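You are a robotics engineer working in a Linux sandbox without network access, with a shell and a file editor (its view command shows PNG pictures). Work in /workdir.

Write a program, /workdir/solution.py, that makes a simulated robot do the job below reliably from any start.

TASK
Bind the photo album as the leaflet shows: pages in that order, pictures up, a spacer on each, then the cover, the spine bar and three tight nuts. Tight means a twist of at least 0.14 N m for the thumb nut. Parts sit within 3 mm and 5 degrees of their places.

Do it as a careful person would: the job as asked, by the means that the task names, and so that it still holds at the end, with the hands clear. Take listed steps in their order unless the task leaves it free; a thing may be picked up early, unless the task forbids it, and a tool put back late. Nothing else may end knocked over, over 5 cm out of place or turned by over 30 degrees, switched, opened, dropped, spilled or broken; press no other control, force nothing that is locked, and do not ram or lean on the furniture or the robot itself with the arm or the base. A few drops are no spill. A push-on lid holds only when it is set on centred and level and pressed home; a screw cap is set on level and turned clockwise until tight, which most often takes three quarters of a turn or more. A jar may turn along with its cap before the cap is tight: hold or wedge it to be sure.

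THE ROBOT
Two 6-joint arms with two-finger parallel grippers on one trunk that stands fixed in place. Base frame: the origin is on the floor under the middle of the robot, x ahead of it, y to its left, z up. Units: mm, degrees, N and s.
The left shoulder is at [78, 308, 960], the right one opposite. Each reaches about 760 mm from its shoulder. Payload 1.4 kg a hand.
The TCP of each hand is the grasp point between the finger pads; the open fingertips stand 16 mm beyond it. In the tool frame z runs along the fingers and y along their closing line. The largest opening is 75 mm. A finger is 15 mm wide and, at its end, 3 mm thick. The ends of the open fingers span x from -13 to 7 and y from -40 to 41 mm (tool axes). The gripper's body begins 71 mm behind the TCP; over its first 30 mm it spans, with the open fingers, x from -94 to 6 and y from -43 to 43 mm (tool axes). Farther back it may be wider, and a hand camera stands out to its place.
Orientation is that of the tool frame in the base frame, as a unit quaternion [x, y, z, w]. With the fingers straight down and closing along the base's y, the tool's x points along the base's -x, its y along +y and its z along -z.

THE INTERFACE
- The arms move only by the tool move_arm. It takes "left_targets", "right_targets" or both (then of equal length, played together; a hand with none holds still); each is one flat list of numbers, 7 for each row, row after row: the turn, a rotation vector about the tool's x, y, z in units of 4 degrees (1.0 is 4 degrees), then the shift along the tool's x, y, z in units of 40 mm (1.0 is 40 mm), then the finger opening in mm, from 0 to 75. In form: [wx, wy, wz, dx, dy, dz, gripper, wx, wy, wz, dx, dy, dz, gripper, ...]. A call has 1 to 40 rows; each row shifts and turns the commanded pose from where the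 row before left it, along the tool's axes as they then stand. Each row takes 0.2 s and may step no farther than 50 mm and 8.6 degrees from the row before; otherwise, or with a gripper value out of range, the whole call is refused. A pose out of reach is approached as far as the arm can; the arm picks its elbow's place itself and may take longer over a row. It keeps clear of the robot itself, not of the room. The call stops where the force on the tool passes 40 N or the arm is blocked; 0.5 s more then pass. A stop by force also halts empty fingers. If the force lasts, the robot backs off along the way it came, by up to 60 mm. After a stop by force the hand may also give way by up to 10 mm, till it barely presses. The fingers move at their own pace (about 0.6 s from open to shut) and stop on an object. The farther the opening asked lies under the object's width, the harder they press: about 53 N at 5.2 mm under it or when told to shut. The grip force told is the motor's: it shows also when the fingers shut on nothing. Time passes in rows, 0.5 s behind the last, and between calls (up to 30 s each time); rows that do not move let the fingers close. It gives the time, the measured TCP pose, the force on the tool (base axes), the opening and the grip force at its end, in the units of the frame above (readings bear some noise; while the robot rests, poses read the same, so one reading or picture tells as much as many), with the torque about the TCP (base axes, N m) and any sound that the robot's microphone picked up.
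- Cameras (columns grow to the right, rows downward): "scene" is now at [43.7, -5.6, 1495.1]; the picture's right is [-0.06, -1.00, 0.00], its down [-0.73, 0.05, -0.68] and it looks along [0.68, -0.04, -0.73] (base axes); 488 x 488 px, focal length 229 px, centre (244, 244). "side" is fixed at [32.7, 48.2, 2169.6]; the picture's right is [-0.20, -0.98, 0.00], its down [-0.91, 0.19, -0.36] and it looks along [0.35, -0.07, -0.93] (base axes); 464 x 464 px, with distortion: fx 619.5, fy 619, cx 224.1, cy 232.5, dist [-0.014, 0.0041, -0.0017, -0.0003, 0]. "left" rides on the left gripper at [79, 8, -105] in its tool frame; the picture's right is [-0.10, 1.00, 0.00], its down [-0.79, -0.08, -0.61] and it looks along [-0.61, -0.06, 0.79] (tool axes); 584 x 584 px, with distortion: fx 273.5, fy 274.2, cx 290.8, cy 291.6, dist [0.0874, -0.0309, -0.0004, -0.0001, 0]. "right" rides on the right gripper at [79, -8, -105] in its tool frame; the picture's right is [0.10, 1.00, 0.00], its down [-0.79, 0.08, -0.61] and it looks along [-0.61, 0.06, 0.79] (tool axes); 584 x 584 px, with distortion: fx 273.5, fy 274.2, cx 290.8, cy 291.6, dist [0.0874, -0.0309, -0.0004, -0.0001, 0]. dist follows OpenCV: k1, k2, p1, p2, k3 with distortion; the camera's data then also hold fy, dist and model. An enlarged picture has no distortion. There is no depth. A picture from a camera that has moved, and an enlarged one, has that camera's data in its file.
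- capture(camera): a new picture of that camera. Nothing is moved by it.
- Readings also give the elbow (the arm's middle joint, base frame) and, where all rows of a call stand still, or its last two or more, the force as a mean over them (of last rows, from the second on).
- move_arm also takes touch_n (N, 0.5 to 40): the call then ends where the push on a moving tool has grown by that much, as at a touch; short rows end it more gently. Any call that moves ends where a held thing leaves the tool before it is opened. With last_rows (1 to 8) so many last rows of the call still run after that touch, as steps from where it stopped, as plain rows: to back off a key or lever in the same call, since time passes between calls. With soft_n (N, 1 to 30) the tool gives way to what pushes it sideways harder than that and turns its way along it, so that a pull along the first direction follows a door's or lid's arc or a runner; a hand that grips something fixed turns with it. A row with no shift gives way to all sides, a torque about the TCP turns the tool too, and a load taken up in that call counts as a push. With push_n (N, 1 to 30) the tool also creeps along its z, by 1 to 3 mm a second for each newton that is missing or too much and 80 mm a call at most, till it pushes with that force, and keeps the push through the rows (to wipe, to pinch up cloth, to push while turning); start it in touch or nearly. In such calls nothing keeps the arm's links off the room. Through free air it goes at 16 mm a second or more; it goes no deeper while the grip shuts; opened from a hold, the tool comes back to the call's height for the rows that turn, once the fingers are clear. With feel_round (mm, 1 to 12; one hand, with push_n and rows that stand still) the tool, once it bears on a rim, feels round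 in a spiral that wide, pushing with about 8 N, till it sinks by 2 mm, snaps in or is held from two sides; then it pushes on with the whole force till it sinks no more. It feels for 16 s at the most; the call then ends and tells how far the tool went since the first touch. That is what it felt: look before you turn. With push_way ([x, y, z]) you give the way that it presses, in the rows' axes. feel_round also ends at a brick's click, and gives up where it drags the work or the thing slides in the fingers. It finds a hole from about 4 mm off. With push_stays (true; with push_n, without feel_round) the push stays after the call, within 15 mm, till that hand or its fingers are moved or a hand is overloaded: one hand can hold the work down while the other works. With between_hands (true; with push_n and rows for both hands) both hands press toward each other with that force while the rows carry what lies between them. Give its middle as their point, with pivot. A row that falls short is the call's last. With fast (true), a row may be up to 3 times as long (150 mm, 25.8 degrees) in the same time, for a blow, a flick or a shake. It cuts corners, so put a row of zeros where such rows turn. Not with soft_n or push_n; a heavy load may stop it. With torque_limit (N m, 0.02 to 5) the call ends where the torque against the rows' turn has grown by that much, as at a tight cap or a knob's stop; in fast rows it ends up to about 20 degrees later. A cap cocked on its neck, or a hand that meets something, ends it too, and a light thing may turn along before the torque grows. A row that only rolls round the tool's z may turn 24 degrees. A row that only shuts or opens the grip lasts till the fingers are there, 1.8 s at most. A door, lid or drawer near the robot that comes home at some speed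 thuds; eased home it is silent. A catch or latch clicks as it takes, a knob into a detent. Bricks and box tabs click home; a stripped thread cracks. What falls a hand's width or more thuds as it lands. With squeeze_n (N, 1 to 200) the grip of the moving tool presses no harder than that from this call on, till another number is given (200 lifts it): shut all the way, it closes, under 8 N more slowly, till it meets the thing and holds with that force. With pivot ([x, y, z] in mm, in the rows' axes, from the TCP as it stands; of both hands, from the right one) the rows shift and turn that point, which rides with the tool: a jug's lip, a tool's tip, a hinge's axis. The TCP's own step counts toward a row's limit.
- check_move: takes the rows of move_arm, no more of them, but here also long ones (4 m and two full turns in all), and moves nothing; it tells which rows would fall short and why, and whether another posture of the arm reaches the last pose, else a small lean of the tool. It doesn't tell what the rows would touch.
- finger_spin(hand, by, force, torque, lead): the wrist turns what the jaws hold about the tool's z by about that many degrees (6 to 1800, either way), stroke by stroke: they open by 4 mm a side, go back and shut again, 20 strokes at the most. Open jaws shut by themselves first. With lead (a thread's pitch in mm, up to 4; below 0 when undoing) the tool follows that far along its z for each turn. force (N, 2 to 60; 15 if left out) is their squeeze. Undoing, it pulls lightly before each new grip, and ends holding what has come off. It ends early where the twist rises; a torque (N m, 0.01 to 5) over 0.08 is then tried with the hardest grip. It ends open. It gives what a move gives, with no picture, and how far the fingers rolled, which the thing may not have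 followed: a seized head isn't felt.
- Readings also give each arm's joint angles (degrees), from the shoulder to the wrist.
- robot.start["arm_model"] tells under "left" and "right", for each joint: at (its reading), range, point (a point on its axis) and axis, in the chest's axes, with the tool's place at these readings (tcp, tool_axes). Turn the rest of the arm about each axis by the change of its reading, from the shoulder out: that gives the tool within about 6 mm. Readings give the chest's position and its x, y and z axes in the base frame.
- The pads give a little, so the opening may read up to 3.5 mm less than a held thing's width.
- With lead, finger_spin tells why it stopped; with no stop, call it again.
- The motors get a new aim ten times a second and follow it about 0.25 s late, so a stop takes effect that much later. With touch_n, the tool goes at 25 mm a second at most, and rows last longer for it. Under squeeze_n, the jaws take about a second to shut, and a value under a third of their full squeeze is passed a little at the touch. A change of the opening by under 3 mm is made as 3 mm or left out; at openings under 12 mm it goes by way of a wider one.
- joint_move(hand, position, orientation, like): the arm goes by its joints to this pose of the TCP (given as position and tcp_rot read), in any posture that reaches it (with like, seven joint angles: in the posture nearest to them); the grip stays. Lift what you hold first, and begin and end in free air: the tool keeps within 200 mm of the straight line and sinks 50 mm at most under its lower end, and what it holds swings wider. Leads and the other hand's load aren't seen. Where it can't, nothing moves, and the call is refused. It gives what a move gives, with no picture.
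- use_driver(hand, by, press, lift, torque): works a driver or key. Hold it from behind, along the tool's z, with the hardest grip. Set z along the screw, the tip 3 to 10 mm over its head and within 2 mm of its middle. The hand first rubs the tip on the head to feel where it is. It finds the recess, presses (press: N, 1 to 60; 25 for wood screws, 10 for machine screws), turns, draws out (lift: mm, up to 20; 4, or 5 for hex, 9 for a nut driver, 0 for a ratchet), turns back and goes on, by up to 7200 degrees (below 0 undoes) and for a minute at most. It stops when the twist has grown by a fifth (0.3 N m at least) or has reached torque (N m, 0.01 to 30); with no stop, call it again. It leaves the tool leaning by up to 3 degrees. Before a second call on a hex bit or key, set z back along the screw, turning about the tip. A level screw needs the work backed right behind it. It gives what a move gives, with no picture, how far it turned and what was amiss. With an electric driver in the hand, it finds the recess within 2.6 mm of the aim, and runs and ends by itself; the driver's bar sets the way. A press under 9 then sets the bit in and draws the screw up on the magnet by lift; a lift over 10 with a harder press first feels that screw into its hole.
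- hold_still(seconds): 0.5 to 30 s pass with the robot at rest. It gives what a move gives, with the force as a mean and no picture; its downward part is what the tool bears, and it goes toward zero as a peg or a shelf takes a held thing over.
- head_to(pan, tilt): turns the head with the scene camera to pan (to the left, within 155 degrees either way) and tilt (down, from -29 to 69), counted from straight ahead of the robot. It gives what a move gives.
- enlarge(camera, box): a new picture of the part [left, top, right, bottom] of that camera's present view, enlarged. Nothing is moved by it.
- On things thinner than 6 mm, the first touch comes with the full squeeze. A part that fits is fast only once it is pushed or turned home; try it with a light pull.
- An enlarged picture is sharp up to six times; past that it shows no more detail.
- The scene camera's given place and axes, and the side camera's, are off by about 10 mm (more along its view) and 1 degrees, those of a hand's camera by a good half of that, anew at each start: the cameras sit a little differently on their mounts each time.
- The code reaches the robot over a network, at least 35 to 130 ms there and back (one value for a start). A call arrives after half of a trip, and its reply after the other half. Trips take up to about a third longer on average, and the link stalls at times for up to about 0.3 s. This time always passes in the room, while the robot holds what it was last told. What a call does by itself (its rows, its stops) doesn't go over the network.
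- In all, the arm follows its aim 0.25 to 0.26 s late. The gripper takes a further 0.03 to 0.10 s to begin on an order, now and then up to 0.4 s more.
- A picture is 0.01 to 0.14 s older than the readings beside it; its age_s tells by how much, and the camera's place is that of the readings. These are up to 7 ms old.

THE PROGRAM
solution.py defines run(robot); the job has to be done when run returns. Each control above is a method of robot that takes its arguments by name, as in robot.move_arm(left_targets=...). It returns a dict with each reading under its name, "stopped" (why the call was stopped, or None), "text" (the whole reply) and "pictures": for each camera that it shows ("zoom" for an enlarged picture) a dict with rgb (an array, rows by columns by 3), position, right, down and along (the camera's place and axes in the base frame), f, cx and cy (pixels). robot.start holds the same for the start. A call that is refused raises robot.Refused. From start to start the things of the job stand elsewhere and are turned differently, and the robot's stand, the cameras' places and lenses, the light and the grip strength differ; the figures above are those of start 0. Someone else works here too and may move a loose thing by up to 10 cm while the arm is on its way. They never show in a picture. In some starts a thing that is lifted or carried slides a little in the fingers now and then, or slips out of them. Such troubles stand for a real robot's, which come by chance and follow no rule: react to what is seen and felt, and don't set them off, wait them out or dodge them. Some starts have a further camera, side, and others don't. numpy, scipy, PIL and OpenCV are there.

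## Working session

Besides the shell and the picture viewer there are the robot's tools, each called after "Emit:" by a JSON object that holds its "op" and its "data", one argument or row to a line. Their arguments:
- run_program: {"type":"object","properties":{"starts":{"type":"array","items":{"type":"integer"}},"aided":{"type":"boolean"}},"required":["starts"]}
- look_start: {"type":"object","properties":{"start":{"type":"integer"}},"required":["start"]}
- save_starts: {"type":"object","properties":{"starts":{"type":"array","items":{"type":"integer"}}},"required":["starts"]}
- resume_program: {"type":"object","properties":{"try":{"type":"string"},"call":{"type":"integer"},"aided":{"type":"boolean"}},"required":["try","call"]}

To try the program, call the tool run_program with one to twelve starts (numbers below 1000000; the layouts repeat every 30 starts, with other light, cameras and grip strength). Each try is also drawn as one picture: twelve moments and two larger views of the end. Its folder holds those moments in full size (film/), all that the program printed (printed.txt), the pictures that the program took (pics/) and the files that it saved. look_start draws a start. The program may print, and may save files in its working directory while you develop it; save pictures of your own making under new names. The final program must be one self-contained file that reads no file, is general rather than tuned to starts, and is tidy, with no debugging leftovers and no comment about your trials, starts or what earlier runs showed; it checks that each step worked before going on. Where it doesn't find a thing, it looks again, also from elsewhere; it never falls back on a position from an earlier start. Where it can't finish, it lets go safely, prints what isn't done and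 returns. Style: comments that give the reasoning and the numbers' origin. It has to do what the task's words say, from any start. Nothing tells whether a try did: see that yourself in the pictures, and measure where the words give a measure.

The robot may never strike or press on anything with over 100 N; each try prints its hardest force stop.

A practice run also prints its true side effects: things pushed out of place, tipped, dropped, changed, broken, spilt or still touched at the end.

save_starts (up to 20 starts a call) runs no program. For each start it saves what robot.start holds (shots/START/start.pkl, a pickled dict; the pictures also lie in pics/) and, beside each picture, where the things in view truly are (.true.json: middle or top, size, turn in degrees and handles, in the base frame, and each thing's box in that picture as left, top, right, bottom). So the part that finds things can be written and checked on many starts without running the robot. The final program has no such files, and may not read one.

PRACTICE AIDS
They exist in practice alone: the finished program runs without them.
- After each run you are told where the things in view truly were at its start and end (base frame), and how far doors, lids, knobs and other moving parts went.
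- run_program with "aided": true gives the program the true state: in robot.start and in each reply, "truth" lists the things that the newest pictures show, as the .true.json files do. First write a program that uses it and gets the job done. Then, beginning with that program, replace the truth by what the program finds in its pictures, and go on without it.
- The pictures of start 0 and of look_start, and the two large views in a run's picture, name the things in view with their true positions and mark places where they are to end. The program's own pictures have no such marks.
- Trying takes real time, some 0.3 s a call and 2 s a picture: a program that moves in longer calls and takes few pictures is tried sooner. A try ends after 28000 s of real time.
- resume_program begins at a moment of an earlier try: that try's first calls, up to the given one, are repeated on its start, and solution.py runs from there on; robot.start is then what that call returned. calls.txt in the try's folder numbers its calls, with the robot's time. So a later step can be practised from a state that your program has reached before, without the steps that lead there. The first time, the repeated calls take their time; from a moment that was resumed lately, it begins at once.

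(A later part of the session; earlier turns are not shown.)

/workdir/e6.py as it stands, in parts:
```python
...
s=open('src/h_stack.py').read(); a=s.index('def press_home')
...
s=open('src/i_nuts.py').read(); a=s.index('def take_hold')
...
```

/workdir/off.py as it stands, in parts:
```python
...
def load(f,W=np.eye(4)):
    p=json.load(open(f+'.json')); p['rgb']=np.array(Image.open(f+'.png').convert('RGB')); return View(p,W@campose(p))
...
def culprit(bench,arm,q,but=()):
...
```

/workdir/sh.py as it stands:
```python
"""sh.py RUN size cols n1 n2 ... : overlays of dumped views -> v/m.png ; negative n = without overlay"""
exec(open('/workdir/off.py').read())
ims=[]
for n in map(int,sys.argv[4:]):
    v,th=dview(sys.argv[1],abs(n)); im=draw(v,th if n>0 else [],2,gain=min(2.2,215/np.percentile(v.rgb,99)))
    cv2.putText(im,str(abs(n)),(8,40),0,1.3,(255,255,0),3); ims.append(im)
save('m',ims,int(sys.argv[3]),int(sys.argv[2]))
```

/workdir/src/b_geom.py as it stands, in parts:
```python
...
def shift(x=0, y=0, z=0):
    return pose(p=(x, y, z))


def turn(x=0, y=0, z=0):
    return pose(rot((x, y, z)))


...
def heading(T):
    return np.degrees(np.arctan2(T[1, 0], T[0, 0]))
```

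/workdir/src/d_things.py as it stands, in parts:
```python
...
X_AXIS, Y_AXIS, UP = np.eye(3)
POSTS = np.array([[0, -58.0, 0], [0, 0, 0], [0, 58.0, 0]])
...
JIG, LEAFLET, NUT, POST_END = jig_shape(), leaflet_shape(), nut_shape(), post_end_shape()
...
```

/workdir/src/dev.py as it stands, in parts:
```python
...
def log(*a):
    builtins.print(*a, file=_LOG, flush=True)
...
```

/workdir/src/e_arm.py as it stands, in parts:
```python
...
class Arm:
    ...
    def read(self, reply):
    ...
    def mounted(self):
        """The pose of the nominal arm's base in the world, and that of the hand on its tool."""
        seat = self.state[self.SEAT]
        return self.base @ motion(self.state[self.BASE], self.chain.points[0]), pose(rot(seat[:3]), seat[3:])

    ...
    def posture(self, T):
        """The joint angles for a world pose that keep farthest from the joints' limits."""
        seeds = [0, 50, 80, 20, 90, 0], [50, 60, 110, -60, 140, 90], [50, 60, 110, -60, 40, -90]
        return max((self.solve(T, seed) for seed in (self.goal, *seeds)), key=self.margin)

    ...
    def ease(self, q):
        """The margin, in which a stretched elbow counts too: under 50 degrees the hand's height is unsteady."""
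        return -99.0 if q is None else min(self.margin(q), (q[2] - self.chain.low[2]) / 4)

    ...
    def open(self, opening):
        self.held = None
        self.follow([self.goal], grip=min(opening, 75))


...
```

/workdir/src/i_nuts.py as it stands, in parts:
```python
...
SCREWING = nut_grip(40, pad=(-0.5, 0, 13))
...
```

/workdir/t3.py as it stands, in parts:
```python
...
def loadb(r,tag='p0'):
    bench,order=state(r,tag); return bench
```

```bash
cd /workdir; cat > st4.py <<'E'
import sys,re,glob,numpy as np
np.set_printoptions(precision=1,suppress=True,linewidth=200)
for d in sorted(glob.glob('runs/%s*'%sys.argv[1])):
    try: L=open(d+'/log.txt').read().split('=== VERIFY')[0]
    except: continue
    print(d)
    for blk in L.split('=== NUT')[1:]:
        f=re.findall(r'fasten (\d) (\w+) (\S+) (\S+)',blk)
        M=np.array([[float(v) for v in m.split()] for m in re.findall(r'miss \[([^\]]*)\]',blk)]).reshape(-1,3)
        B=np.array([[float(v) for v in m.split()] for m in re.findall(r'bias \[([^\]]*)\]',blk)]).reshape(-1,3)
        S=re.findall(r'stroke \d+ stops (\d) turned (-?\d+)',blk)
        if len(M): print('  ',' '.join(f[-1]),'n',len(M),len(S),'z first',M[:4,2],'zmax',M[:,2].max(),'xy',abs(M[:,:2]).max(),'bias',B[-1],[s[1] for s in S if s[0]!='0'])
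E
python st4.py 042
```

```text
runs/042_start101
runs/042_start103
runs/042_start105
   0 right 92.5 -47.5 n 17 17 z first [-0.3  0.4 -1.   0.5] zmax 1.5 xy 2.01 bias [ 0.7 -1.7  0.1] ['140', '2']
   1 right 95.0 -35.0 n 19 19 z first [-0.6 -1.7 -0.7  0.5] zmax 1.42 xy 2.17 bias [ 0.3 -3.1 -2.5] ['39', '5']
   2 right 90.0 -20.0 n 25 23 z first [-0.6 -0.6  0.6  1.7] zmax 2.1 xy 2.25 bias [ 1.8 -2.3  3.4] ['63', '8']
   0 right 92.5 -47.5 n 2 2 z first [ 0.9 -1.3] zmax 0.93 xy 1.11 bias [0.1 0.1 0.7] ['8', '7']
   1 right 95.0 -35.0 n 3 2 z first [-1.4 -1.9  1.8] zmax 1.77 xy 2.0 bias [ 0.5 -2.  -2.7] ['100', '14']
   2 right 90.0 -20.0 n 3 2 z first [-1.5 -0.5  1.2] zmax 1.21 xy 2.7 bias [ 1.1 -1.6 -1.6] ['60', '5']
runs/042_start106
   0 left 40.0 -95.0 n 20 18 z first [-1.   1.9  0.  -0.6] zmax 1.91 xy 2.76 bias [ 1.5 -0.1 -0.8] ['77', '22']
   1 left 47.5 -92.5 n 20 18 z first [-0.9 -0.5 -0.5  0.5] zmax 1.02 xy 4.61 bias [-0.6  0.  -2.2] ['58', '42']
   2 left 55.0 -85.0 n 18 19 z first [-1.3 -0.8 -0.9  0.5] zmax 1.31 xy 1.71 bias [-0.3 -2.  -1.3] ['30', '6']
   0 left 40.0 -95.0 n 3 2 z first [-0.8 -1.9 -0.1] zmax -0.09 xy 1.14 bias [-0.4 -0.8 -2.2] ['8', '21']
   1 left 47.5 -92.5 n 3 2 z first [-1.3 -0.5 -0.2] zmax -0.21 xy 2.35 bias [ 1.  -1.6 -1.4] ['66', '7']
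   2 left 55.0 -85.0 n 3 2 z first [-1.9 -0.2 -0.2] zmax -0.19 xy 1.99 bias [-0.  -0.9 -1.7] ['64', '8']
runs/042_start107
   0 right 80.0 -25.0 n 42 23 z first [ 2.7 -4.3 -0.6 -1.7] zmax 4.36 xy 4.6 bias [5.7 2.4 1.4] ['9', '7']
   1 left 10.0 -70.0 n 30 30 z first [ 0.1  1.1  0.3 -0.5] zmax 1.17 xy 2.77 bias [ 0.   0.7 -1.2] ['17', '14']
   2 left 30.0 -75.0 n 25 24 z first [-2.2  1.1 -1.1  1.1] zmax 2.67 xy 1.7 bias [-0.6 -1.  -0.8] ['69', '17']
   0 right 80.0 -25.0 n 7 2 z first [-4.   3.2  3.4  2.3] zmax 3.41 xy 3.87 bias [8.6 1.6 3.5] ['17', '8']
   1 left 10.0 -70.0 n 4 2 z first [ 2.9  0.1 -3.  -0.2] zmax 2.86 xy 1.94 bias [-0.1 -0.9 -0. ] ['78', '16']
   2 left 30.0 -75.0 n 3 2 z first [-1.6 -0.9  1.5] zmax 1.54 xy 2.14 bias [ 1.  -1.5 -2. ] ['74', '16']
runs/042_start111
   0 left 30.0 -90.0 n 22 20 z first [-0.1 -0.9  0.3  0.2] zmax 1.79 xy 3.91 bias [-1.8  0.4 -0.8] ['77', '11']
   1 left 45.0 -95.0 n 23 18 z first [-3.6 -0.6  0.6  0.2] zmax 2.54 xy 4.23 bias [-1.6 -0.7 -1.5] ['85', '5']
   2 left 50.0 -90.0 n 19 19 z first [-2.2 -0.3  0.3  0.6] zmax 1.02 xy 1.78 bias [-0.6 -0.1 -1.1] ['14', '14']
   0 left 30.0 -90.0 n 4 2 z first [-0.6 -0.1 -2.2  1. ] zmax 0.98 xy 3.79 bias [-0.8 -0.3 -2.3] ['11', '10']
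   1 left 45.0 -95.0 n 4 2 z first [-2.1 -1.2  3.2 -1.9] zmax 3.17 xy 1.81 bias [ 0.2 -0.8 -0.2] ['95', '4']
   2 left 50.0 -90.0 n 2 2 z first [-1.6 -1.1] zmax -1.11 xy 1.16 bias [ 0.1 -0.9 -1.3] ['35', '21']
runs/042_start113
   0 left 35.0 -105.0 n 18 17 z first [ 0.6  1.3  0.6 -0.6] zmax 1.29 xy 2.33 bias [ 0.6 -1.5 -0.2] ['134', '9']
   1 left 42.5 -97.5 n 20 18 z first [-2.2  0.4  0.6 -0.7] zmax 3.26 xy 3.08 bias [ 0.7 -0.6  0.1] ['72', '9']
   2 left 47.5 -92.5 n 19 19 z first [-0.9 -0.2  0.7 -0.7] zmax 0.73 xy 2.84 bias [ 1.8 -0.2 -0.4] ['67', '6']
   0 left 35.0 -105.0 n 4 2 z first [ 0.5 -1.3 -0.8 -0.1] zmax 0.52 xy 3.75 bias [ 1.  -0.8 -1.3] ['9', '8']
   1 left 42.5 -97.5 n 2 2 z first [-1.7  0.2] zmax 0.17 xy 0.89 bias [ 0.7 -0.3 -1.4] ['76', '15']
   2 left 47.5 -92.5 n 2 2 z first [-0.8 -1. ] zmax -0.76 xy 1.1 bias [ 0.6 -0.9 -0.6] ['16', '15']
runs/042_start118
   0 left 25.0 -75.0 n 26 24 z first [-3.8 -1.2  1.2  0.6] zmax 1.85 xy 4.01 bias [ 0.  -0.9 -1.3] ['32', '6']
runs/042_start90
   0 right 75.0 -30.0 n 25 23 z first [ 0.3 -0.6  1.2  0.2] zmax 1.19 xy 2.39 bias [ 0.8 -0.2 -1.2] ['38', '2']
   1 right 65.0 -15.0 n 32 30 z first [-3.8  0.2 -0.6 -0.2] zmax 4.47 xy 2.29 bias [ 1.6 -0.2 -2.6] ['47', '19']
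   2 left 15.0 -70.0 n 30 29 z first [-1.7  1.8  0.  -0.1] zmax 1.84 xy 1.91 bias [-0.9 -0.8 -0.9] ['84', '15']
   0 right 75.0 -30.0 n 2 2 z first [-1.7 -0.4] zmax -0.4 xy 1.69 bias [ 1.3 -0.6 -1.3] ['27', '4']
   1 right 65.0 -15.0 n 4 3 z first [-1.6 -2.8  1.8 -0.1] zmax 1.78 xy 1.54 bias [ 1.1 -0.6 -2.1] ['36', '4']
   2 left 15.0 -70.0 n 4 2 z first [-1.3  0.2  0.2  0.3] zmax 0.35 xy 3.89 bias [ 0.7 -1.9 -0.7] ['74', '4']
runs/042_start91
   0 right 95.0 -45.0 n 20 18 z first [ 1.1 -0.8 -0.1 -0.5] zmax 1.05 xy 4.12 bias [ 0.6 -0.3 -0.9] ['14', '14']
   1 right 102.5 -37.5 n 18 18 z first [-1.6 -0.3 -0.8  1. ] zmax 1.01 xy 2.73 bias [ 1.6 -0.6 -1.7] ['27', '24']
   2 left 37.5 -102.5 n 19 18 z first [-5.8  0.8  1.1  0. ] zmax 1.35 xy 4.72 bias [ 0.2 -0.5 -0.9] ['115', '29']
   0 right 95.0 -45.0 n 3 2 z first [-1.4 -0.4  0.5] zmax 0.54 xy 2.91 bias [ 1.  -0.3 -1.5] ['14', '14']
   1 right 102.5 -37.5 n 2 2 z first [-1.3 -1.7] zmax -1.31 xy 1.21 bias [ 1.  -0.9 -1.1] ['65', '4']
   2 left 37.5 -102.5 n 5 2 z first [-0.9 -0.8 -0.9  2.3] zmax 2.3 xy 6.37 bias [ 0.  -1.4 -0.2] ['86', '11']
runs/042_start93
   0 right 90.0 -50.0 n 19 18 z first [-1.7  0.6  1.1 -1. ] zmax 1.11 xy 2.36 bias [-0.3 -1.8 -0.9] ['26', '3']
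   1 right 97.5 -42.5 n 17 18 z first [-0.9 -0.9 -0.3  0.1] zmax 0.53 xy 1.64 bias [-0.2 -0.6 -1.9] ['41', '13']
   2 right 102.5 -37.5 n 20 19 z first [-2.1 -0.8 -0.5  0. ] zmax 1.34 xy 2.23 bias [-0.  -0.7 -1.6] ['15', '7']
   0 right 90.0 -50.0 n 2 2 z first [-1.1 -1. ] zmax -0.99 xy 1.33 bias [-0.6 -0.8 -0.9] ['26', '4']
   1 right 97.5 -42.5 n 2 2 z first [-0.8 -0.7] zmax -0.73 xy 1.56 bias [ 0.  -1.2 -0.7] ['76', '21']
   2 right 102.5 -37.5 n 3 2 z first [-2.3 -0.1 -0.2] zmax -0.08 xy 1.47 bias [ 0.6 -1.2 -1.9] ['46', '21']
runs/042_start98
   0 right 97.5 -42.5 n 23 20 z first [ 0.4 -1.1 -0.   0.1] zmax 0.73 xy 4.28 bias [ 3.8  0.4 -1.8] ['17', '7', '6', '5']
   1 left 37.5 -102.5 n 21 18 z first [-2.1 -0.  -0.3  0.1] zmax 3.91 xy 2.58 bias [-0.  -1.6 -1.8] ['15', '22']
   2 left 42.5 -97.5 n 22 18 z first [-1.8 -0.  -0.4  0.1] zmax 3.78 xy 2.39 bias [ 0.5 -0.4 -0.7] ['109', '32']
   0 right 100.0 -40.0 n 3 2 z first [-1.5  0.6 -1.2] zmax 0.62 xy 2.17 bias [ 2.4  0.5 -0.7] ['11', '8']
   1 left 37.5 -102.5 n 4 2 z first [-1.7 -2.   2.4  0.9] zmax 2.35 xy 3.86 bias [-0.1 -1.  -1.1] ['108', '6']
   2 left 42.5 -97.5 n 2 2 z first [-1.1 -0.4] zmax -0.38 xy 1.27 bias [ 1.  -0.8 -0.8] ['61', '7']
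```

```bash
cd /workdir; cat off.py t3.py; rm -f v/m.png; python sh.py 042_start107 400 4 302 303 304 305 306 307 308 309; ls runs/042_start107 | grep -v "^d" | head -40
```

```text
import json, sys, pickle, itertools, time, numpy as np, cv2
from scipy.spatial.transform import Rotation
from scipy.optimize import least_squares
from scipy import ndimage
from typing import NamedTuple
from PIL import Image, ImageDraw
import os
log=print
def dump(*a,**k): pass
for _f in sorted(os.listdir('/workdir/src')):
    if _f[1]=='_' and _f[0] in 'abcdefghij': exec(compile(open('/workdir/src/'+_f).read(),_f,'exec'))
np.set_printoptions(precision=2, suppress=True, linewidth=200)
TABLE_TOP=ROOM
def campose(p): return pose(Rotation.from_matrix(np.c_[p['right'], p['down'], p['along']]).as_matrix(), p['position'])
def load(f,W=np.eye(4)):
    p=json.load(open(f+'.json')); p['rgb']=np.array(Image.open(f+'.png').convert('RGB')); return View(p,W@campose(p))
def recview(d,W=np.eye(4)):
    return View(dict(rgb=d['rgb'],f=d['f'],fy=d['fy'],cx=d['c'][0],cy=d['c'][1],dist=d['dist']),W@d['T'])
def draw(view,things,s=2,box=None,col=(0,255,0),gain=1.):
    im=cv2.resize(np.clip(view.rgb*gain,0,255).astype(np.uint8),None,fx=s,fy=s,interpolation=cv2.INTER_CUBIC)
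    if things:
        P,D=outline(view,things)
        for u in (view.px(P)+.5)*s-.5: cv2.circle(im,(int(round(u[0]*16)),int(round(u[1]*16))),12,col,-1,cv2.LINE_AA,4)
    if box: im=im[box[1]*s:box[3]*s,box[0]*s:box[2]*s]
    return im
def save(name,ims,cols=None,size=None):
    if not isinstance(ims,list): ims=[ims]
    if size: ims=[cv2.resize(i,None,fx=size/max(i.shape[:2]),fy=size/max(i.shape[:2]),interpolation=cv2.INTER_AREA) for i in ims]
    cols=cols or len(ims); h=max(i.shape[0] for i in ims); w=max(i.shape[1] for i in ims)
    W=np.zeros((h*-(-len(ims)//cols),w*cols,3),np.uint8)
    for k,i in enumerate(ims):
        if i.ndim==2: i=np.dstack([i]*3)
        W[k//cols*h:k//cols*h+i.shape[0],k%cols*w:k%cols*w+i.shape[1]]=i
    Image.fromarray(W).save('/workdir/v/'+name+'.png')
_s=open('/workdir/src/dev.py').read()
import io,base64,glob
exec(_s[_s.index('class Proxy'):_s.index('def checkpoint')])
def run_dir(r): return sorted(glob.glob('/workdir/runs/%s*'%r))[0]
def dview(r,n):
    d=thaw(open(run_dir(r)+'/d%03d.pkl'%n,'rb').read())
    v=View(dict(rgb=cv2.imdecode(d['rgb'],1),f=d['f'][0],fy=d['f'][1],cx=d['c'][0]+.5,cy=d['c'][1]+.5,dist=d['dist']),d['T']); v.balls=d['balls']; v.screens=[s for s in d['screens'] if all(s[0] is not t[0] or gap(s[1],t[1])[0]>12 for t in d['things'])]
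    return v,d['things']
def state(r,tag): return thaw(open(run_dir(r)+'/cp_%s.pkl'%tag,'rb').read())[2]
def culprit(bench,arm,q,but=()):
    B=arm.balls(q,27); out=[]
    for p in (*bench.fixtures.values(),*bench.parts):
        if p is arm.held or p in but: continue
        for sp in p.shape.boxes:
            P=apply(inv(p.T),B[:,:3]); o=np.maximum(sp[:,0]-P,P-sp[:,1]); d=np.linalg.norm(np.maximum(o,0),axis=1)+np.minimum(o.max(1),0)-B[:,3]
            out.append((round(d.min(),1),p.name,int(d.argmin())-len(B),B[d.argmin()].round()))
    return sorted(out,key=lambda t:t[0])[:3]
exec(open('/workdir/off.py').read())
def loadb(r,tag='p0'):
    bench,order=state(r,tag); return bench
calls.txt
cp_n1.pkl
cp_n2.pkl
cp_n3.pkl
cp_n4.pkl
cp_n5.pkl
cp_n6.pkl
cp_p0.pkl
cp_p1.pkl
cp_p10.pkl
cp_p11.pkl
cp_p12.pkl
cp_p13.pkl
cp_p14.pkl
cp_p2.pkl
cp_p3.pkl
cp_p4.pkl
cp_p5.pkl
cp_p6.pkl
cp_p7.pkl
cp_p8.pkl
cp_p9.pkl
cp_ready.pkl
film
film.png
log.txt
pics
printed.txt
solution.py
```

View /workdir/v/m.png

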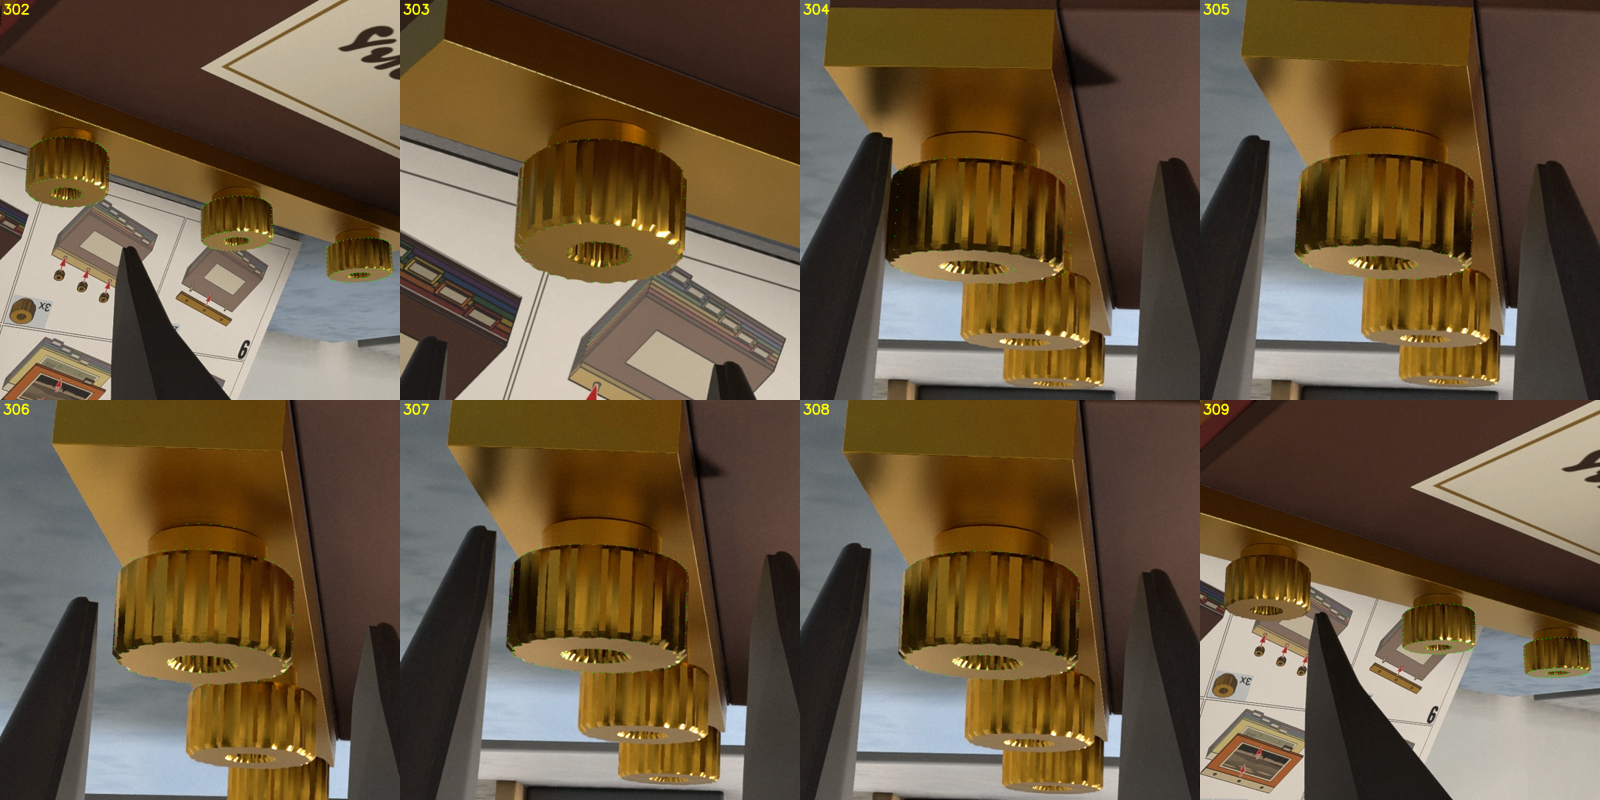

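```bash
cd /workdir; cat > t10.py <<'E'
exec(open('/workdir/t3.py').read())
for r,side,k,angs in (('042_start107','right',0,(80,60,30,0,-25)),('042_start98','right',0,(97,80,60,0,-42)),('042_start90','right',0,(75,60,0,-30)),('042_start105','right',2,(90,60,0,-20))):
    b=loadb(r,'n3'); arm=getattr(b,side); nut=b.mounted[k]
    print(r,'leaflet',b.fixtures['leaflet'].T[:3,3],heading(b.fixtures['leaflet'].T)+90)
    for a in angs:
        q=arm.posture(shift(*POSTS[k]+40*UP)@turn(z=a)@SCREWING)
        print(a,q.round(),round(arm.ease(q),1),culprit(b,arm,q,[nut]))
E
python t10.py;  ./lg 042_start107 | awk '/=== NUT/{n++} n==1' | grep -E "miss|locate nut|fix|stroke" | cut -c1-110 | sed -n 8,60p
```

```text
042_start107 leaflet [156.09  27.16 -36.28] -0.7141266941799955
80 [ 19.  61.  48.  44.  55. -55.] 7.0 [(np.float64(3.9), 'spine bar', -141, array([ 15., -64.,  46.,   2.])), (np.float64(8.7), 'cover', -140, array([-16., -59.,  46.,   2.])), (np.float64(11.2), 'jig', -143, array([ 15., -62.,  47.,   2.]))]
60 [ 21.  50.  68.  22.  66. -32.] 12.1 [(np.float64(2.7), 'spine bar', -141, array([ 12., -69.,  46.,   2.])), (np.float64(8.7), 'cover', -140, array([-15., -53.,  46.,   2.])), (np.float64(10.8), 'jig', -144, array([-13., -50.,  49.,   2.]))]
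30 [26. 46. 79. 11. 87. -4.] 14.6 [(np.float64(2.7), 'spine bar', -141, array([  5., -73.,  46.,   2.])), (np.float64(8.7), 'cover', -141, array([  5., -73.,  46.,   2.])), (np.float64(10.8), 'jig', -145, array([  8., -71.,  49.,   2.]))]
0 [ 30.  49.  72.  18. 109.  23.] 13.0 [(np.float64(2.7), 'spine bar', -141, array([ -4., -74.,  46.,   2.])), (np.float64(8.7), 'cover', -141, array([ -4., -74.,  46.,   2.])), (np.float64(11.5), 'jig', -144, array([  0., -43.,  49.,   2.]))]
-25 [ 33.  59.  50.  42. 123.  50.] 7.6 [(np.float64(2.7), 'spine bar', -141, array([-10., -71.,  46.,   2.])), (np.float64(8.7), 'cover', -141, array([-10., -71.,  46.,   2.])), (np.float64(10.8), 'jig', -144, array([  7., -44.,  49.,   2.]))]
042_start98 leaflet [160.92  53.93 -35.8 ] 7.673931499246095
97 [ 21.  52.  64.  55.  52. -74.] 11.1 [(np.float64(4.1), 'spine bar', -140, array([-15., -63.,  46.,   2.])), (np.float64(8.7), 'cover', -140, array([-15., -63.,  46.,   2.])), (np.float64(11.3), 'jig', -147, array([ 15., -54.,  51.,   2.]))]
80 [ 22.  43.  81.  34.  57. -53.] 15.3 [(np.float64(3.9), 'spine bar', -141, array([ 15., -64.,  46.,   2.])), (np.float64(8.7), 'cover', -140, array([-16., -59.,  46.,   2.])), (np.float64(11.2), 'jig', -143, array([ 15., -62.,  47.,   2.]))]
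60 [ 25.  37.  93.  18.  68. -31.] 18.3 [(np.float64(2.7), 'spine bar', -141, array([ 12., -69.,  46.,   2.])), (np.float64(8.7), 'cover', -140, array([-15., -53.,  46.,   2.])), (np.float64(10.8), 'jig', -144, array([-13., -50.,  49.,   2.]))]
0 [ 35.  37.  94.  18. 112.  26.] 18.4 [(np.float64(2.7), 'spine bar', -141, array([ -4., -74.,  46.,   2.])), (np.float64(8.7), 'cover', -141, array([ -4., -74.,  46.,   2.])), (np.float64(11.5), 'jig', -144, array([  0., -43.,  49.,   2.]))]
-42 [ 39.  55.  59.  61. 130.  76.] 9.6 [(np.float64(2.7), 'spine bar', -140, array([  8., -44.,  46.,   2.])), (np.float64(8.7), 'cover', -141, array([-13., -67.,  46.,   2.])), (np.float64(10.7), 'jig', -144, array([ 11., -47.,  49.,   2.]))]
042_start90 leaflet [149.07 -48.84 -36.4 ] 4.74404398576398
75 [ 13.  63.  45.  51.  56. -52.] 6.4 [(np.float64(3.6), 'spine bar', -141, array([ 14., -65.,  46.,   2.])), (np.float64(8.7), 'cover', -140, array([-16., -57.,  46.,   2.])), (np.float64(11.1), 'jig', -143, array([ 15., -64.,  47.,   2.]))]
60 [ 15.  54.  63.  33.  63. -35.] 10.8 [(np.float64(2.7), 'spine bar', -141, array([ 12., -69.,  46.,   2.])), (np.float64(8.7), 'cover', -140, array([-15., -53.,  46.,   2.])), (np.float64(10.8), 'jig', -144, array([-13., -50.,  49.,   2.]))]
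0 [ 24.  49.  74.  22. 105.  22.] 13.4 [(np.float64(2.7), 'spine bar', -141, array([ -4., -74.,  46.,   2.])), (np.float64(8.7), 'cover', -141, array([ -4., -74.,  46.,   2.])), (np.float64(11.5), 'jig', -144, array([  0., -43.,  49.,   2.]))]
-30 [ 27.  61.  49.  48. 123.  53.] 7.3 [(np.float64(2.7), 'spine bar', -141, array([-11., -70.,  46.,   2.])), (np.float64(8.7), 'cover', -141, array([-11., -70.,  46.,   2.])), (np.float64(10.8), 'jig', -144, array([  8., -45.,  49.,   2.]))]
042_start105 leaflet [120.79  92.74 -35.76] 8.074099108509785
90 [ 27.  62.  46.  48.  55. -56.] 6.6 [(np.float64(4.5), 'spine bar', -141, array([15., 54., 46.,  2.])), (np.float64(8.7), 'cover', -140, array([-16.,  54.,  46.,   2.])), (np.float64(11.5), 'jig', -145, array([15., 58., 49.,  2.]))]
60 [ 30.  48.  74.  18.  72. -23.] 13.6 [(np.float64(2.7), 'spine bar', -141, array([12., 47., 46.,  2.])), (np.float64(8.7), 'cover', -140, array([-15.,  63.,  46.,   2.])), (np.float64(10.8), 'jig', -143, array([13., 49., 47.,  2.]))]
0 [ 40.  50.  69.  25. 115.  33.] 12.3 [(np.float64(2.7), 'spine bar', -141, array([-4., 42., 46.,  2.])), (np.float64(8.7), 'cover', -141, array([-4., 42., 46.,  2.])), (np.float64(11.5), 'jig', -144, array([ 0., 73., 49.,  2.]))]
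-20 [ 42.  60.  48.  47. 125.  55.] 7.0 [(np.float64(2.7), 'spine bar', -141, array([-9., 45., 46.,  2.])), (np.float64(8.7), 'cover', -141, array([-9., 45., 46.,  2.])), (np.float64(10.9), 'jig', -143, array([-7., 44., 47.,  2.]))]
  locate nut [0.82] [ 0.09  0.09  0.    0.14  0.05 -0.06] [0.55 0.53 0.01 0.77 0.47 0.22] #236
  fix right 0.7 [ 0.04 -0.02 -0.04 -0.63  0.74  0.27] [0.11 0.25 0.21 0.71 0.54 0.34] #237
  fix right 0.59 [-0.    0.   -0.01  0.01  0.08  0.03] [0.09 0.16 0.13 0.44 0.36 0.21] #238
  locate nut [0.81] [-0.06  0.21  0.   -0.    0.13  0.02] [0.55 0.53 0.01 0.78 0.46 0.22] #239
stroke 0 stops 0 turned 52 0.14 [  0.27 -57.77  45.8 ] [7.9 6.5 1.3] [-0.03  0.2   0.03] 19.0 16.7
  locate nut [0.74] [-0.   -0.   -0.    1.69  0.37  0.68] [0.01 0.01 0.01 0.14 0.7  0.18] #240
  miss [2.81 2.63 2.66] bias [0. 0. 0.]
  locate nut [0.71] [-0.   -0.    0.    1.07  0.39  0.04] [0.01 0.01 0.01 0.13 0.69 0.21] #241
  miss [-1.24 -0.06 -4.28] bias [2.25 2.1  2.13]
  locate nut [0.73] [-0.   -0.    0.    0.58  0.24  0.09] [0.01 0.01 0.01 0.12 0.69 0.19] #242
  miss [-2.31 -0.14 -0.64] bias [ 1.26  2.05 -1.29]
stroke 1 stops 0 turned 104 0.43 [  3.61 -56.76  46.47] [ 5.6  3.1 -0.8] [0.04 0.03 0.06] 18.6 15.9
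  miss [-4.25 -0.61 -1.7 ] bias [-0.59  1.94 -1.81]
  miss [2.99 0.53 1.98] bias [-3.99  1.45 -3.16]
  locate nut [0.76] [ 0.   -0.    0.   -0.66  0.09 -0.17] [0.01 0.01 0.01 0.14 0.69 0.18] #243
  miss [0.6  1.71 2.23] bias [-1.6   1.87 -1.58]
stroke 2 stops 0 turned 105 0.73 [  2.95 -56.67  46.01] [-13.4  -9.6   0. ] [ 0.19 -0.13 -0.01] 19.4 16.3
  miss [-1.29 -1.18 -3.18] bias [-1.12  3.24  0.2 ]
  miss [ 0.99 -0.6   1.1 ] bias [-2.15  2.3  -2.34]
stroke 3 stops 0 turned 105 1.02 [  2.95 -56.67  45.72] [2.4 3.3 1.1] [ 0.03 -0.01 -0.08] 19.0 16.5
  miss [-0.04  0.84  2.98] bias [-1.36  1.82 -1.46]
  miss [-0.64 -0.1  -2.81] bias [-1.39  2.49  0.92]
  locate nut [0.74] [ 0.   -0.   -0.   -0.24  0.19 -0.08] [0.01 0.01 0.01 0.13 0.69 0.18] #244
  miss [0.7  0.01 0.59] bias [-1.9   2.41 -1.33]
stroke 4 stops 0 turned 104 1.31 [  2.71 -56.48  45.36] [-13.  -10.1   0.2] [ 0.18 -0.03  0.1 ] 19.0 16.4
  locate nut [0.78] [0.   0.   0.   0.58 0.16 0.25] [0.01 0.01 0.01 0.14 0.68 0.17] #245
  miss [2.55 1.26 4.36] bias [-1.34  2.41 -0.86]
  locate nut [0.71] [-0.    0.    0.    1.23  0.23  0.05] [0.01 0.01 0.01 0.12 0.68 0.22] #246
  miss [-2.62 -1.7  -5.98] bias [0.7  3.42 2.63]
  locate nut [0.74] [ 0.   -0.    0.   -1.1   0.17 -0.24] [0.01 0.01 0.01 0.13 0.71 0.19] #247
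  miss [-0.95  1.65  1.09] bias [-1.4   2.06 -1.37]
stroke 5 stops 0 turned 105 1.6 [  3.42 -55.92  45.13] [9.6 7.8 2. ] [ 0.    0.07 -0.05] 19.0 16.4
  miss [-1.21 -0.74  0.74] bias [-2.16  3.38 -0.49]
stroke 6 stops 0 turned 105 1.89 [  3.42 -55.92  44.83] [-11.5  -7.8   0.2] [ 0.18 -0.1   0.08] 18.6 16.3
  miss [ 0.41 -0.19 -0.89] bias [-3.13  2.79  0.1 ]
stroke 7 stops 0 turned 105 2.18 [  3.42 -55.92  44.54] [ 5.5  4.6 -0.2] [-0.06  0.01 -0.02] 19.4 16.0
  miss [ 1.5  -0.87  1.76] bias [-2.8   2.64 -0.61]
stroke 8 stops 0 turned 104 2.47 [  3.42 -55.92  44.25] [-7.4 -5.4 -0.2] [ 0.08 -0.06  0.07] 19.0 16.0
  locate nut [0.72] [ 0.   -0.   -0.   -0.32 -0.15 -0.03] [0.01 0.01 0.01 0.14 0.7  0.19] #248
  miss [1.25 1.69 1.36] bias [-1.6   1.94  0.8 ]
stroke 9 stops 0 turned 105 2.76 [  3.09 -56.07  43.93] [-12.3 -10.4   1.1] [0.15 0.   0.1 ] 19.0 16.6
  miss [-3.82 -1.52 -5.24] bias [-0.6   3.29  1.89]
  miss [0.31 0.67 1.85] bias [-3.65  2.08 -2.11]
stroke 10 stops 0 turned 105 3.05 [  3.09 -56.07  43.64] [-13.   -9.7   0.1] [ 0.2  -0.14  0.09] 19.0 16.5
  miss [-1.74 -0.69 -0.63] bias [-3.4   2.61 -0.63]
stroke 11 stops 0 turned 105 3.34 [  3.09 -56.07  43.35] [-14.2  -9.1   0.2] [ 0.26 -0.08  0.03] 19.0 16.6
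  miss [2.38 0.28 0.  ] bias [-4.79  2.06 -1.13]
  miss [-0.8  -0.48  0.97] bias [-2.89  2.28 -1.13]
stroke 12 stops 0 turned 104 3.63 [  3.09 -56.07  43.06] [ 1.2  0.9 -0.4] [0.03 0.12 0.06] 19.4 16.6
  locate nut [0.74] [ 0.   -0.   -0.   -0.67  0.15  0.  ] [0.01 0.01 0.01 0.14 0.69 0.19] #249
  miss [1.9  1.79 0.94] bias [-3.53  1.9  -0.36]
  locate nut [0.74] [ 0.   -0.   -0.    0.38 -0.05  0.05] [0.01 0.01 0.01 0.13 0.68 0.2 ] #250
  miss [ 0.94 -0.2  -0.98] bias [-2.01  3.33  0.39]
```

```bash
cd /workdir; python - <<'E'
import pickle,numpy as np
np.set_printoptions(precision=0,suppress=True,linewidth=200)
d=pickle.load(open('nuts_all.pkl','rb'))
print(type(d), len(d))
for k,v in (d.items() if isinstance(d,dict) else enumerate(d)): print(k,np.array(v).round().tolist())
E
./lg 042_start118 | grep -E "^nuts|NUTS|Trouble|relay|fetch nut" | cut -c1-260; cat src/c_vision.py | sed -n 1,269p
```

```text
<class 'dict'> 30
nuts [(array([-176.,  -54.]), np.float64(0.59)), (array([-168.,  512.]), np.float64(0.57))]
nuts [(array([-102.,   48.]), np.float64(0.54)), (array([-186.,  -44.]), np.float64(0.44))]
NUTS [array([-176.22,  -53.33,  -40.  ]), array([-166.48,  514.17,  -40.  ]), array([-97.93,  47.25, -39.98])]
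relay [-145.95   68.88  -39.79] left 8.0 15 0 [ 0.  0. 45.] -> [-265. -100.  -40.] 8.0 -75
fetch nut left [-176.22  -53.33  -40.  ] 8.0 -30
fetch nut left [-166.48  514.17  -40.  ] 8.0 45
    raise Trouble('a nut is not where it should be')
<run_path>.Trouble: a nut is not where it should be
nuts [(array([-264., -100.]), np.float64(0.56))]
nuts []
nuts []
nuts []
NUTS [array([  0., -58.,  40.]), array([-263.44, -100.77,  -40.  ])]
    raise Trouble(f'only {found} of the three nuts can be found')
<run_path>.Trouble: only 2 of the three nuts can be found
nuts [(array([-264., -100.]), np.float64(0.57))]
nuts []
nuts []
nuts []
NUTS [array([  0., -58.,  40.]), array([-263.31, -100.78,  -40.  ])]
    raise Trouble(f'only {found} of the three nuts can be found')
<run_path>.Trouble: only 2 of the three nuts can be found
nuts [(array([-264., -100.]), np.float64(0.57))]
nuts []
nuts []
nuts []
NUTS [array([  0., -58.,  40.]), array([-263.15, -100.75,  -40.  ])]
    raise Trouble(f'only {found} of the three nuts can be found')
<run_path>.Trouble: only 2 of the three nuts can be found
# ---------------------------------------------------------------- pictures

class View:
    """One picture with its lens and the pose T that its camera is believed to have."""

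    def __init__(self, picture, T):
        self.rgb = picture['rgb']
        self.f = np.array([picture['f'], picture.get('fy', picture['f'])], float)
        # The given centre counts from the picture's corner, arrays count from the first pixel's middle.
        self.c = np.array([picture['cx'], picture['cy']], float) - 0.5
        self.dist = np.asarray(picture.get('dist', np.zeros(5)), float)
        self.size = self.rgb.shape[0]
        self.T = T
        self.screens, self.balls = [], np.zeros((0, 4))      # the things and arms that may be in the way
        # On a logarithmic scale an edge is as strong in the shade as in the light.
        self.log = np.log(cv2.GaussianBlur(self.rgb.astype(np.float32), (0, 0), 0.7) + 12)

    @property
    def eye(self):
        return self.T[:3, 3]

    def bend(self, u):
        a, b = u[..., 0], u[..., 1]
        k1, k2, p1, p2, _ = self.dist
        r2 = np.minimum(a * a + b * b, 2.5)
        k = 1 + k1 * r2 + k2 * r2 * r2
        return np.stack([a * k + 2 * p1 * a * b + p2 * (r2 + 2 * a * a),
                         b * k + p1 * (r2 + 2 * b * b) + 2 * p2 * a * b], -1)

    def px(self, X):
        x = apply(inv(self.T), X)
        return self.bend(x[..., :2] / np.maximum(x[..., 2:], 1e-3)) * self.f + self.c

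    def shows(self, pixel, margin=0):
        return ((pixel >= margin) & (pixel <= self.size - 1 - margin)).all(-1)


def sample(image, pixel):
    """Bilinear values of an image at an array of pixel positions."""
    flat = np.clip(pixel, -9, 9999).astype(np.float32).reshape(-1, 2)
    rows = np.resize(flat, (-(-len(flat) // 1024), 1024, 2))
    values = cv2.remap(image, rows, None, cv2.INTER_LINEAR, borderMode=cv2.BORDER_REPLICATE)
    return values.reshape(-1, *image.shape[2:])[:len(flat)].reshape(*pixel.shape[:-1], *image.shape[2:])


class Shape:
    """A thing as the edges that a camera can see of it, and as boxes that hide what is behind."""

    def __init__(self):
        self.boxes, self.rods, self.rows = [], [], np.zeros((0, 12))

    def line(self, a, b, n1, n2=(0, 0, 0), step=2.0):
        """An edge between faces with the normals n1 and n2, or a line drawn on the face n1."""
        a, b = np.asarray(a, float), np.asarray(b, float)
        n = max(int(np.linalg.norm(b - a) / step), 1)
        points = a + np.outer((np.arange(n) + 0.5) / n, b - a)
        rest = np.r_[unit(b - a), n1, n2]
        self.rows = np.vstack([self.rows, np.c_[points, np.tile(rest, (n, 1))]])
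        return self

    def ring(self, x, y, z, radius, n=16, lower=False):
        """A circle on a level face, or the lower rim of a cylinder, of which only the near half shows."""
        a = np.arange(n) * 2 * np.pi / n
        out = np.c_[np.cos(a), np.sin(a), np.zeros(n)]
        face = out if lower else np.tile([0, 0, 1.0], (n, 1))
        self.rows = np.vstack([self.rows, np.c_[(x, y, z) + radius * out, np.cross([0, 0, 1], out), face, 0 * out]])
        return self

    def box(self, *spans, edges=True):
        spans = np.array(spans, float)
        self.boxes.append(spans)
        for k, i, j in itertools.product(range(3 * edges), (0, 1), (0, 1)):
            a, b = (k + 1) % 3, (k + 2) % 3
            ends = np.zeros((2, 3))
            ends[:, k], ends[:, a], ends[:, b] = spans[k], spans[a, i], spans[b, j]
            self.line(*ends, np.eye(3)[a] * (2 * i - 1), np.eye(3)[b] * (2 * j - 1))
        return self

    def rod(self, x, y, low, high, radius):
        self.rods.append((x, y, low, high, radius))
        return self

    @functools.cache
    def skin(self):
        """Points along the edges of the boxes, at most 20 mm apart."""
        points = []
        for spans in self.boxes:
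            grid = np.array(list(itertools.product(*(np.linspace(a, b, int((b - a) / 20) + 2) for a, b in spans))))
            points.append(grid[(grid[..., None] == spans).any(2).sum(1) > 1])
        return np.vstack(points)

    def edges(self, T, eye):
        """Points and directions of the edges that face an eye, with the thing at pose T."""
        eye = apply(inv(T), eye)
        P, D, N1, N2 = np.split(self.rows, 4, axis=1)
        sight = unit(eye - P)
        # An edge between two visible faces of one colour is too faint to be of use.
        facing = ((sight * N1).sum(1) > 0.02) != ((sight * N2).sum(1) > 0.02)
        P, D = [P[facing]], [D[facing]]
        for x, y, low, high, radius in self.rods:
            side = radius * unit([eye[1] - y, x - eye[0], 0])
            axis = np.array([[x, y, z] for z in np.arange(low + 0.75, high, 1.5)])
            P += [axis + side, axis - side]
            D += [np.tile([0, 0, 1.0], (2 * len(axis), 1))]
        return apply(T, np.vstack(P)), np.vstack(D) @ T[:3, :3].T


def hidden(points, eye, things, balls):
    """Which points lie behind a box of one of the things (shape, pose) or a ball (x, y, z, radius)."""
    behind = np.zeros(len(points), bool)
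    for shape, T in things:
        P = apply(inv(T), points)
        D = apply(inv(T), eye) - P + 1e-9
        for spans in shape.boxes:
            # The boxes are shrunk a little, so that they don't hide their own edges.
            t0, t1 = (spans[:, 0] + 0.3 - P) / D, (spans[:, 1] - 0.3 - P) / D
            near, far = np.minimum(t0, t1).max(1), np.maximum(t0, t1).min(1)
            behind |= (near < far) & (far > 0) & (near < 1)
    centres = balls[:, :3] - eye
    depth = unit(points - eye) @ centres.T
    pierced = (centres ** 2).sum(1) - depth ** 2 < balls[:, 3] ** 2
    between = (depth > 30) & (depth < np.linalg.norm(points - eye, axis=1)[:, None])
    return behind | (pierced & between).any(1)


def outline(view, things):
    """The edge points and directions of the things that a view should show."""
    P, D = map(np.vstack, zip(*(shape.edges(T, view.eye) for shape, T in things)))
    keep = view.shows(view.px(P), 4) & ((P - view.eye) @ view.T[:3, 2] > 20)
    P, D = P[keep], D[keep]
    # One point to a cell of 4 pixels, or far and crowded edges would outvote the near ones.
    keep = np.unique(view.px(P) // 4 @ (1, 1000), return_index=True)[1]
    P, D = P[keep], D[keep]
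    keep = ~hidden(P, view.eye, [*things, *view.screens], view.balls)
    return P[keep], D[keep]


def probe(view, P, D, centre, spread):
    """Looks for edges along the normals of the predicted ones, as far as the pose is uncertain.

    Gives, for each point, how it moves along its normal with the six numbers of a motion about
    `centre`, and the offsets and weights of the edges found. The unit is the error to be expected
    of one edge point: 0.6 pixels for the picture and 0.15 mm for the model."""
    u = view.px(P)
    along = unit(view.px(P + 0.1 * D) - u + 1e-9)
    normal = along[:, ::-1] * (1, -1)
    J = np.stack([((view.px(apply(motion(0.05 * e, centre), P)) - u) * normal).sum(1) / 0.05 for e in np.eye(6)], 1)
    reach = int(np.clip(2.5 * np.percentile(np.linalg.norm(J @ spread, axis=1), 75) + 3, 4, 70))
    step = 0.5 if reach <= 10 else 1.0
    at = np.arange(-reach - 1, reach + 1.01, step)
    grid = u[:, None] + at[:, None] * normal[:, None]
    profile = sum(sample(view.log, grid + k * along[:, None]) for k in (-1.5, 0, 1.5)) / 3
    slope = np.linalg.norm(np.gradient(profile, step, axis=1), axis=2) * view.shows(grid, 1)
    a, b, c = slope[:, :-2], slope[:, 1:-1], slope[:, 2:]
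    peak = np.where((b > a) & (b >= c) & (a > 0) & (c > 0), b, 0)
    where = at[1:-1] + step * 0.5 * (a - c) / np.minimum(a - 2 * b + c, -1e-9)
    best = np.argsort(-peak, axis=1)[:, :8]
    # Grain gives slopes of about 0.02 a pixel, a clear edge 0.1 and more.
    peak = np.maximum(np.take_along_axis(peak, best, 1) - 0.025, 0)
    where = np.take_along_axis(where, best, 1) * (peak > 0)
    error = np.hypot(0.6, 0.15 * view.f[0] / np.linalg.norm(P - view.eye, axis=1))[:, None]
    return J / error, where / error, peak / (peak + 0.05)


def settle(J, where, weight, x, pull, widths):
    """Draws the motion x to the edges near it, with a kernel that narrows; pull(x) is the prior."""
    for width in widths:
        near = weight * np.exp(-0.5 * ((where - (J @ x)[:, None]) / width) ** 2)
        share = near * weight
        share /= share.sum(1, keepdims=True) + 1e-9
        trust = near.max(1)
        # Neighbouring points err together: about eight of them count as one measurement.
        H = (J.T * trust) @ J / (8 * width ** 2)
        x = np.linalg.solve(H + pull[0], (J.T * trust) @ (share * where).sum(1) / (8 * width ** 2) + pull[0] @ pull[1])
    return x, trust, H


class Fit(NamedTuple):
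    move: np.ndarray      # the rigid motion that brings the things onto their edges
    quality: float        # the share of the predicted edge points that were found, 0 to 1
    qualities: list       # the same for each view
    spread: np.ndarray    # the covariance of the motion's six numbers


def doubt(degrees, mm, frame=np.eye(4)):
    """The covariance of a pose that is right within about so many degrees and millimetres, in a frame's axes."""
    root = np.kron(np.eye(2), frame[:3, :3]) * np.r_[np.broadcast_to(degrees, 3), np.broadcast_to(mm, 3)]
    return root @ root.T


def align(views, things, centre, spread, rounds=1):
    """Moves things as one rigid body onto the edges in the views; spread is the doubt about centre."""
    prior, root = np.linalg.inv(spread), np.linalg.cholesky(spread)
    random = np.random.default_rng(0)
    move, centre = np.eye(4), np.asarray(centre, float)
    for scale in [0.6 ** k for k in range(rounds)] + [0.15, 0]:
        moved, middle = [(shape, move @ T) for shape, T in things], apply(move, centre)
        outlines = [outline(view, moved) for view in views]
        if sum(len(P) for P, _ in outlines) < 12:
            return Fit(move, 0.0, [0.0] * len(views), spread)
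        probes = [probe(view, P, D, middle, scale * root) for view, (P, D) in zip(views, outlines) if len(P)]
        J, where, weight = map(np.vstack, zip(*probes))
        pull = prior, offset(move @ shift(*centre), shift(*centre))
        width = max(scale * np.median(np.linalg.norm(J @ root, axis=1)) / 4, 1.5)
        starts = [np.zeros(6)]
        if scale > 0.15:
            # Repeated edges make false minima: try many motions and follow up the best of them.
            trials = random.normal(size=(4000, 6)) @ root.T * scale
            some = random.permutation(len(J))[:300]
            grid = np.arange(-40, 41) * width / 2
            table = (weight[some, :, None] * np.exp(-0.5 * ((where[some, :, None] - grid) / width) ** 2)).max(1)
            cell = np.clip(np.rint(trials @ J[some].T * 2 / width).astype(int) + 40, 0, 80)
            starts += list(trials[np.argsort(-table[np.arange(len(some)), cell].sum(1))[:20]])
        widths = np.r_[np.geomspace(width, 1.0, 10), 1.0, 1.0]
        x, trust, H = max((settle(J, where, weight, x, pull, widths) for x in starts),
                          key=lambda r: r[1].sum() - 2 * (r[0] - pull[1]) @ prior @ (r[0] - pull[1]))
        move = motion(x, middle) @ move
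    parts = np.split(trust, np.cumsum([len(P) for P, _ in outlines])[:-1])
    return Fit(move, trust.mean(), [p.sum() / max(len(p), 12) for p in parts], np.linalg.inv(H + prior))


def carry(views, move):
    """Corrects the pose of a camera's views; the arms, which are seen from it, go along."""
    for view in views:
        view.T = move @ view.T
        view.balls = np.c_[apply(move, view.balls[:, :3]), view.balls[:, 3]]


def level(z, low, high, pitch):
    """A grid of points on the level z; rows run along x and columns along y."""
    x, y = (np.arange(a, b, pitch) for a, b in zip(low, high))
    return np.stack([*np.meshgrid(x, y, indexing='ij'), np.full((len(x), len(y)), z)], -1)


def redraw(views, X):
    """The views as one map of a grid of points, and which of these they show."""
    image, inside = np.zeros(X.shape, np.float32), np.zeros(X.shape[:2], bool)
    for view in views:
        u = view.px(X)
        shown = view.shows(u) & ((X - view.eye) @ view.T[:3, 2] > 20)
        image[shown] = sample(view.log, u)[shown]
        inside |= shown
    return image, inside


def search(views, shape, z, low, high, headings, pitch=2.0):
    """Where a flat pattern of lines along x and y best fits the level z: (score, pose), best first."""
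    image, inside = redraw(views, level(z, low, high, pitch))
    image = cv2.GaussianBlur(image, (0, 0), 1.0)
    inside = cv2.erode(inside.astype(np.uint8), np.ones((7, 7), np.uint8))
    slopes = np.stack(np.gradient(image, axis=(0, 1)), -1) * inside[..., None, None]
    half = int(np.linalg.norm(shape.rows[:, :2], axis=1).max() / pitch) + 1
    scores = np.zeros((len(headings), *inside.shape), np.float32)
    for score, angle in zip(scores, headings):
        R = rot((0, 0, angle))[:2, :2].astype(np.float32)
        strength = np.linalg.norm(slopes @ R, axis=2)
        for k in (0, 1):
            edge = np.maximum(strength[..., k] - strength[..., 1 - k], 0)
            cells = np.rint(shape.rows[abs(shape.rows[:, 3 + k]) < 0.1, :2] @ R.T / pitch).astype(int) + half
            kernel = np.zeros((2 * half + 1,) * 2, np.float32)
            np.add.at(kernel, tuple(cells.T), 1 / len(shape.rows))
            score += cv2.filter2D(edge / (edge + 0.06), -1, kernel, borderType=cv2.BORDER_CONSTANT)
    best = scores.max(0)
    peaks = np.argwhere((best == ndimage.maximum_filter(best, 5)) & (best > 0.6 * best.max()))
    found = [(best[i, j], shift(low[0] + i * pitch, low[1] + j * pitch, z) @ turn(z=headings[scores[:, i, j].argmax()]))
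             for i, j in peaks]
    return sorted(found, key=lambda item: -item[0])

Traceback (most recent call last):
  File "<stdin>", line 5, in <module>
ValueError: setting an array element with a sequence. The requested array has an inhomogeneous shape after 1 dimensions. The detected shape was (2,) + inhomogeneous part.
```

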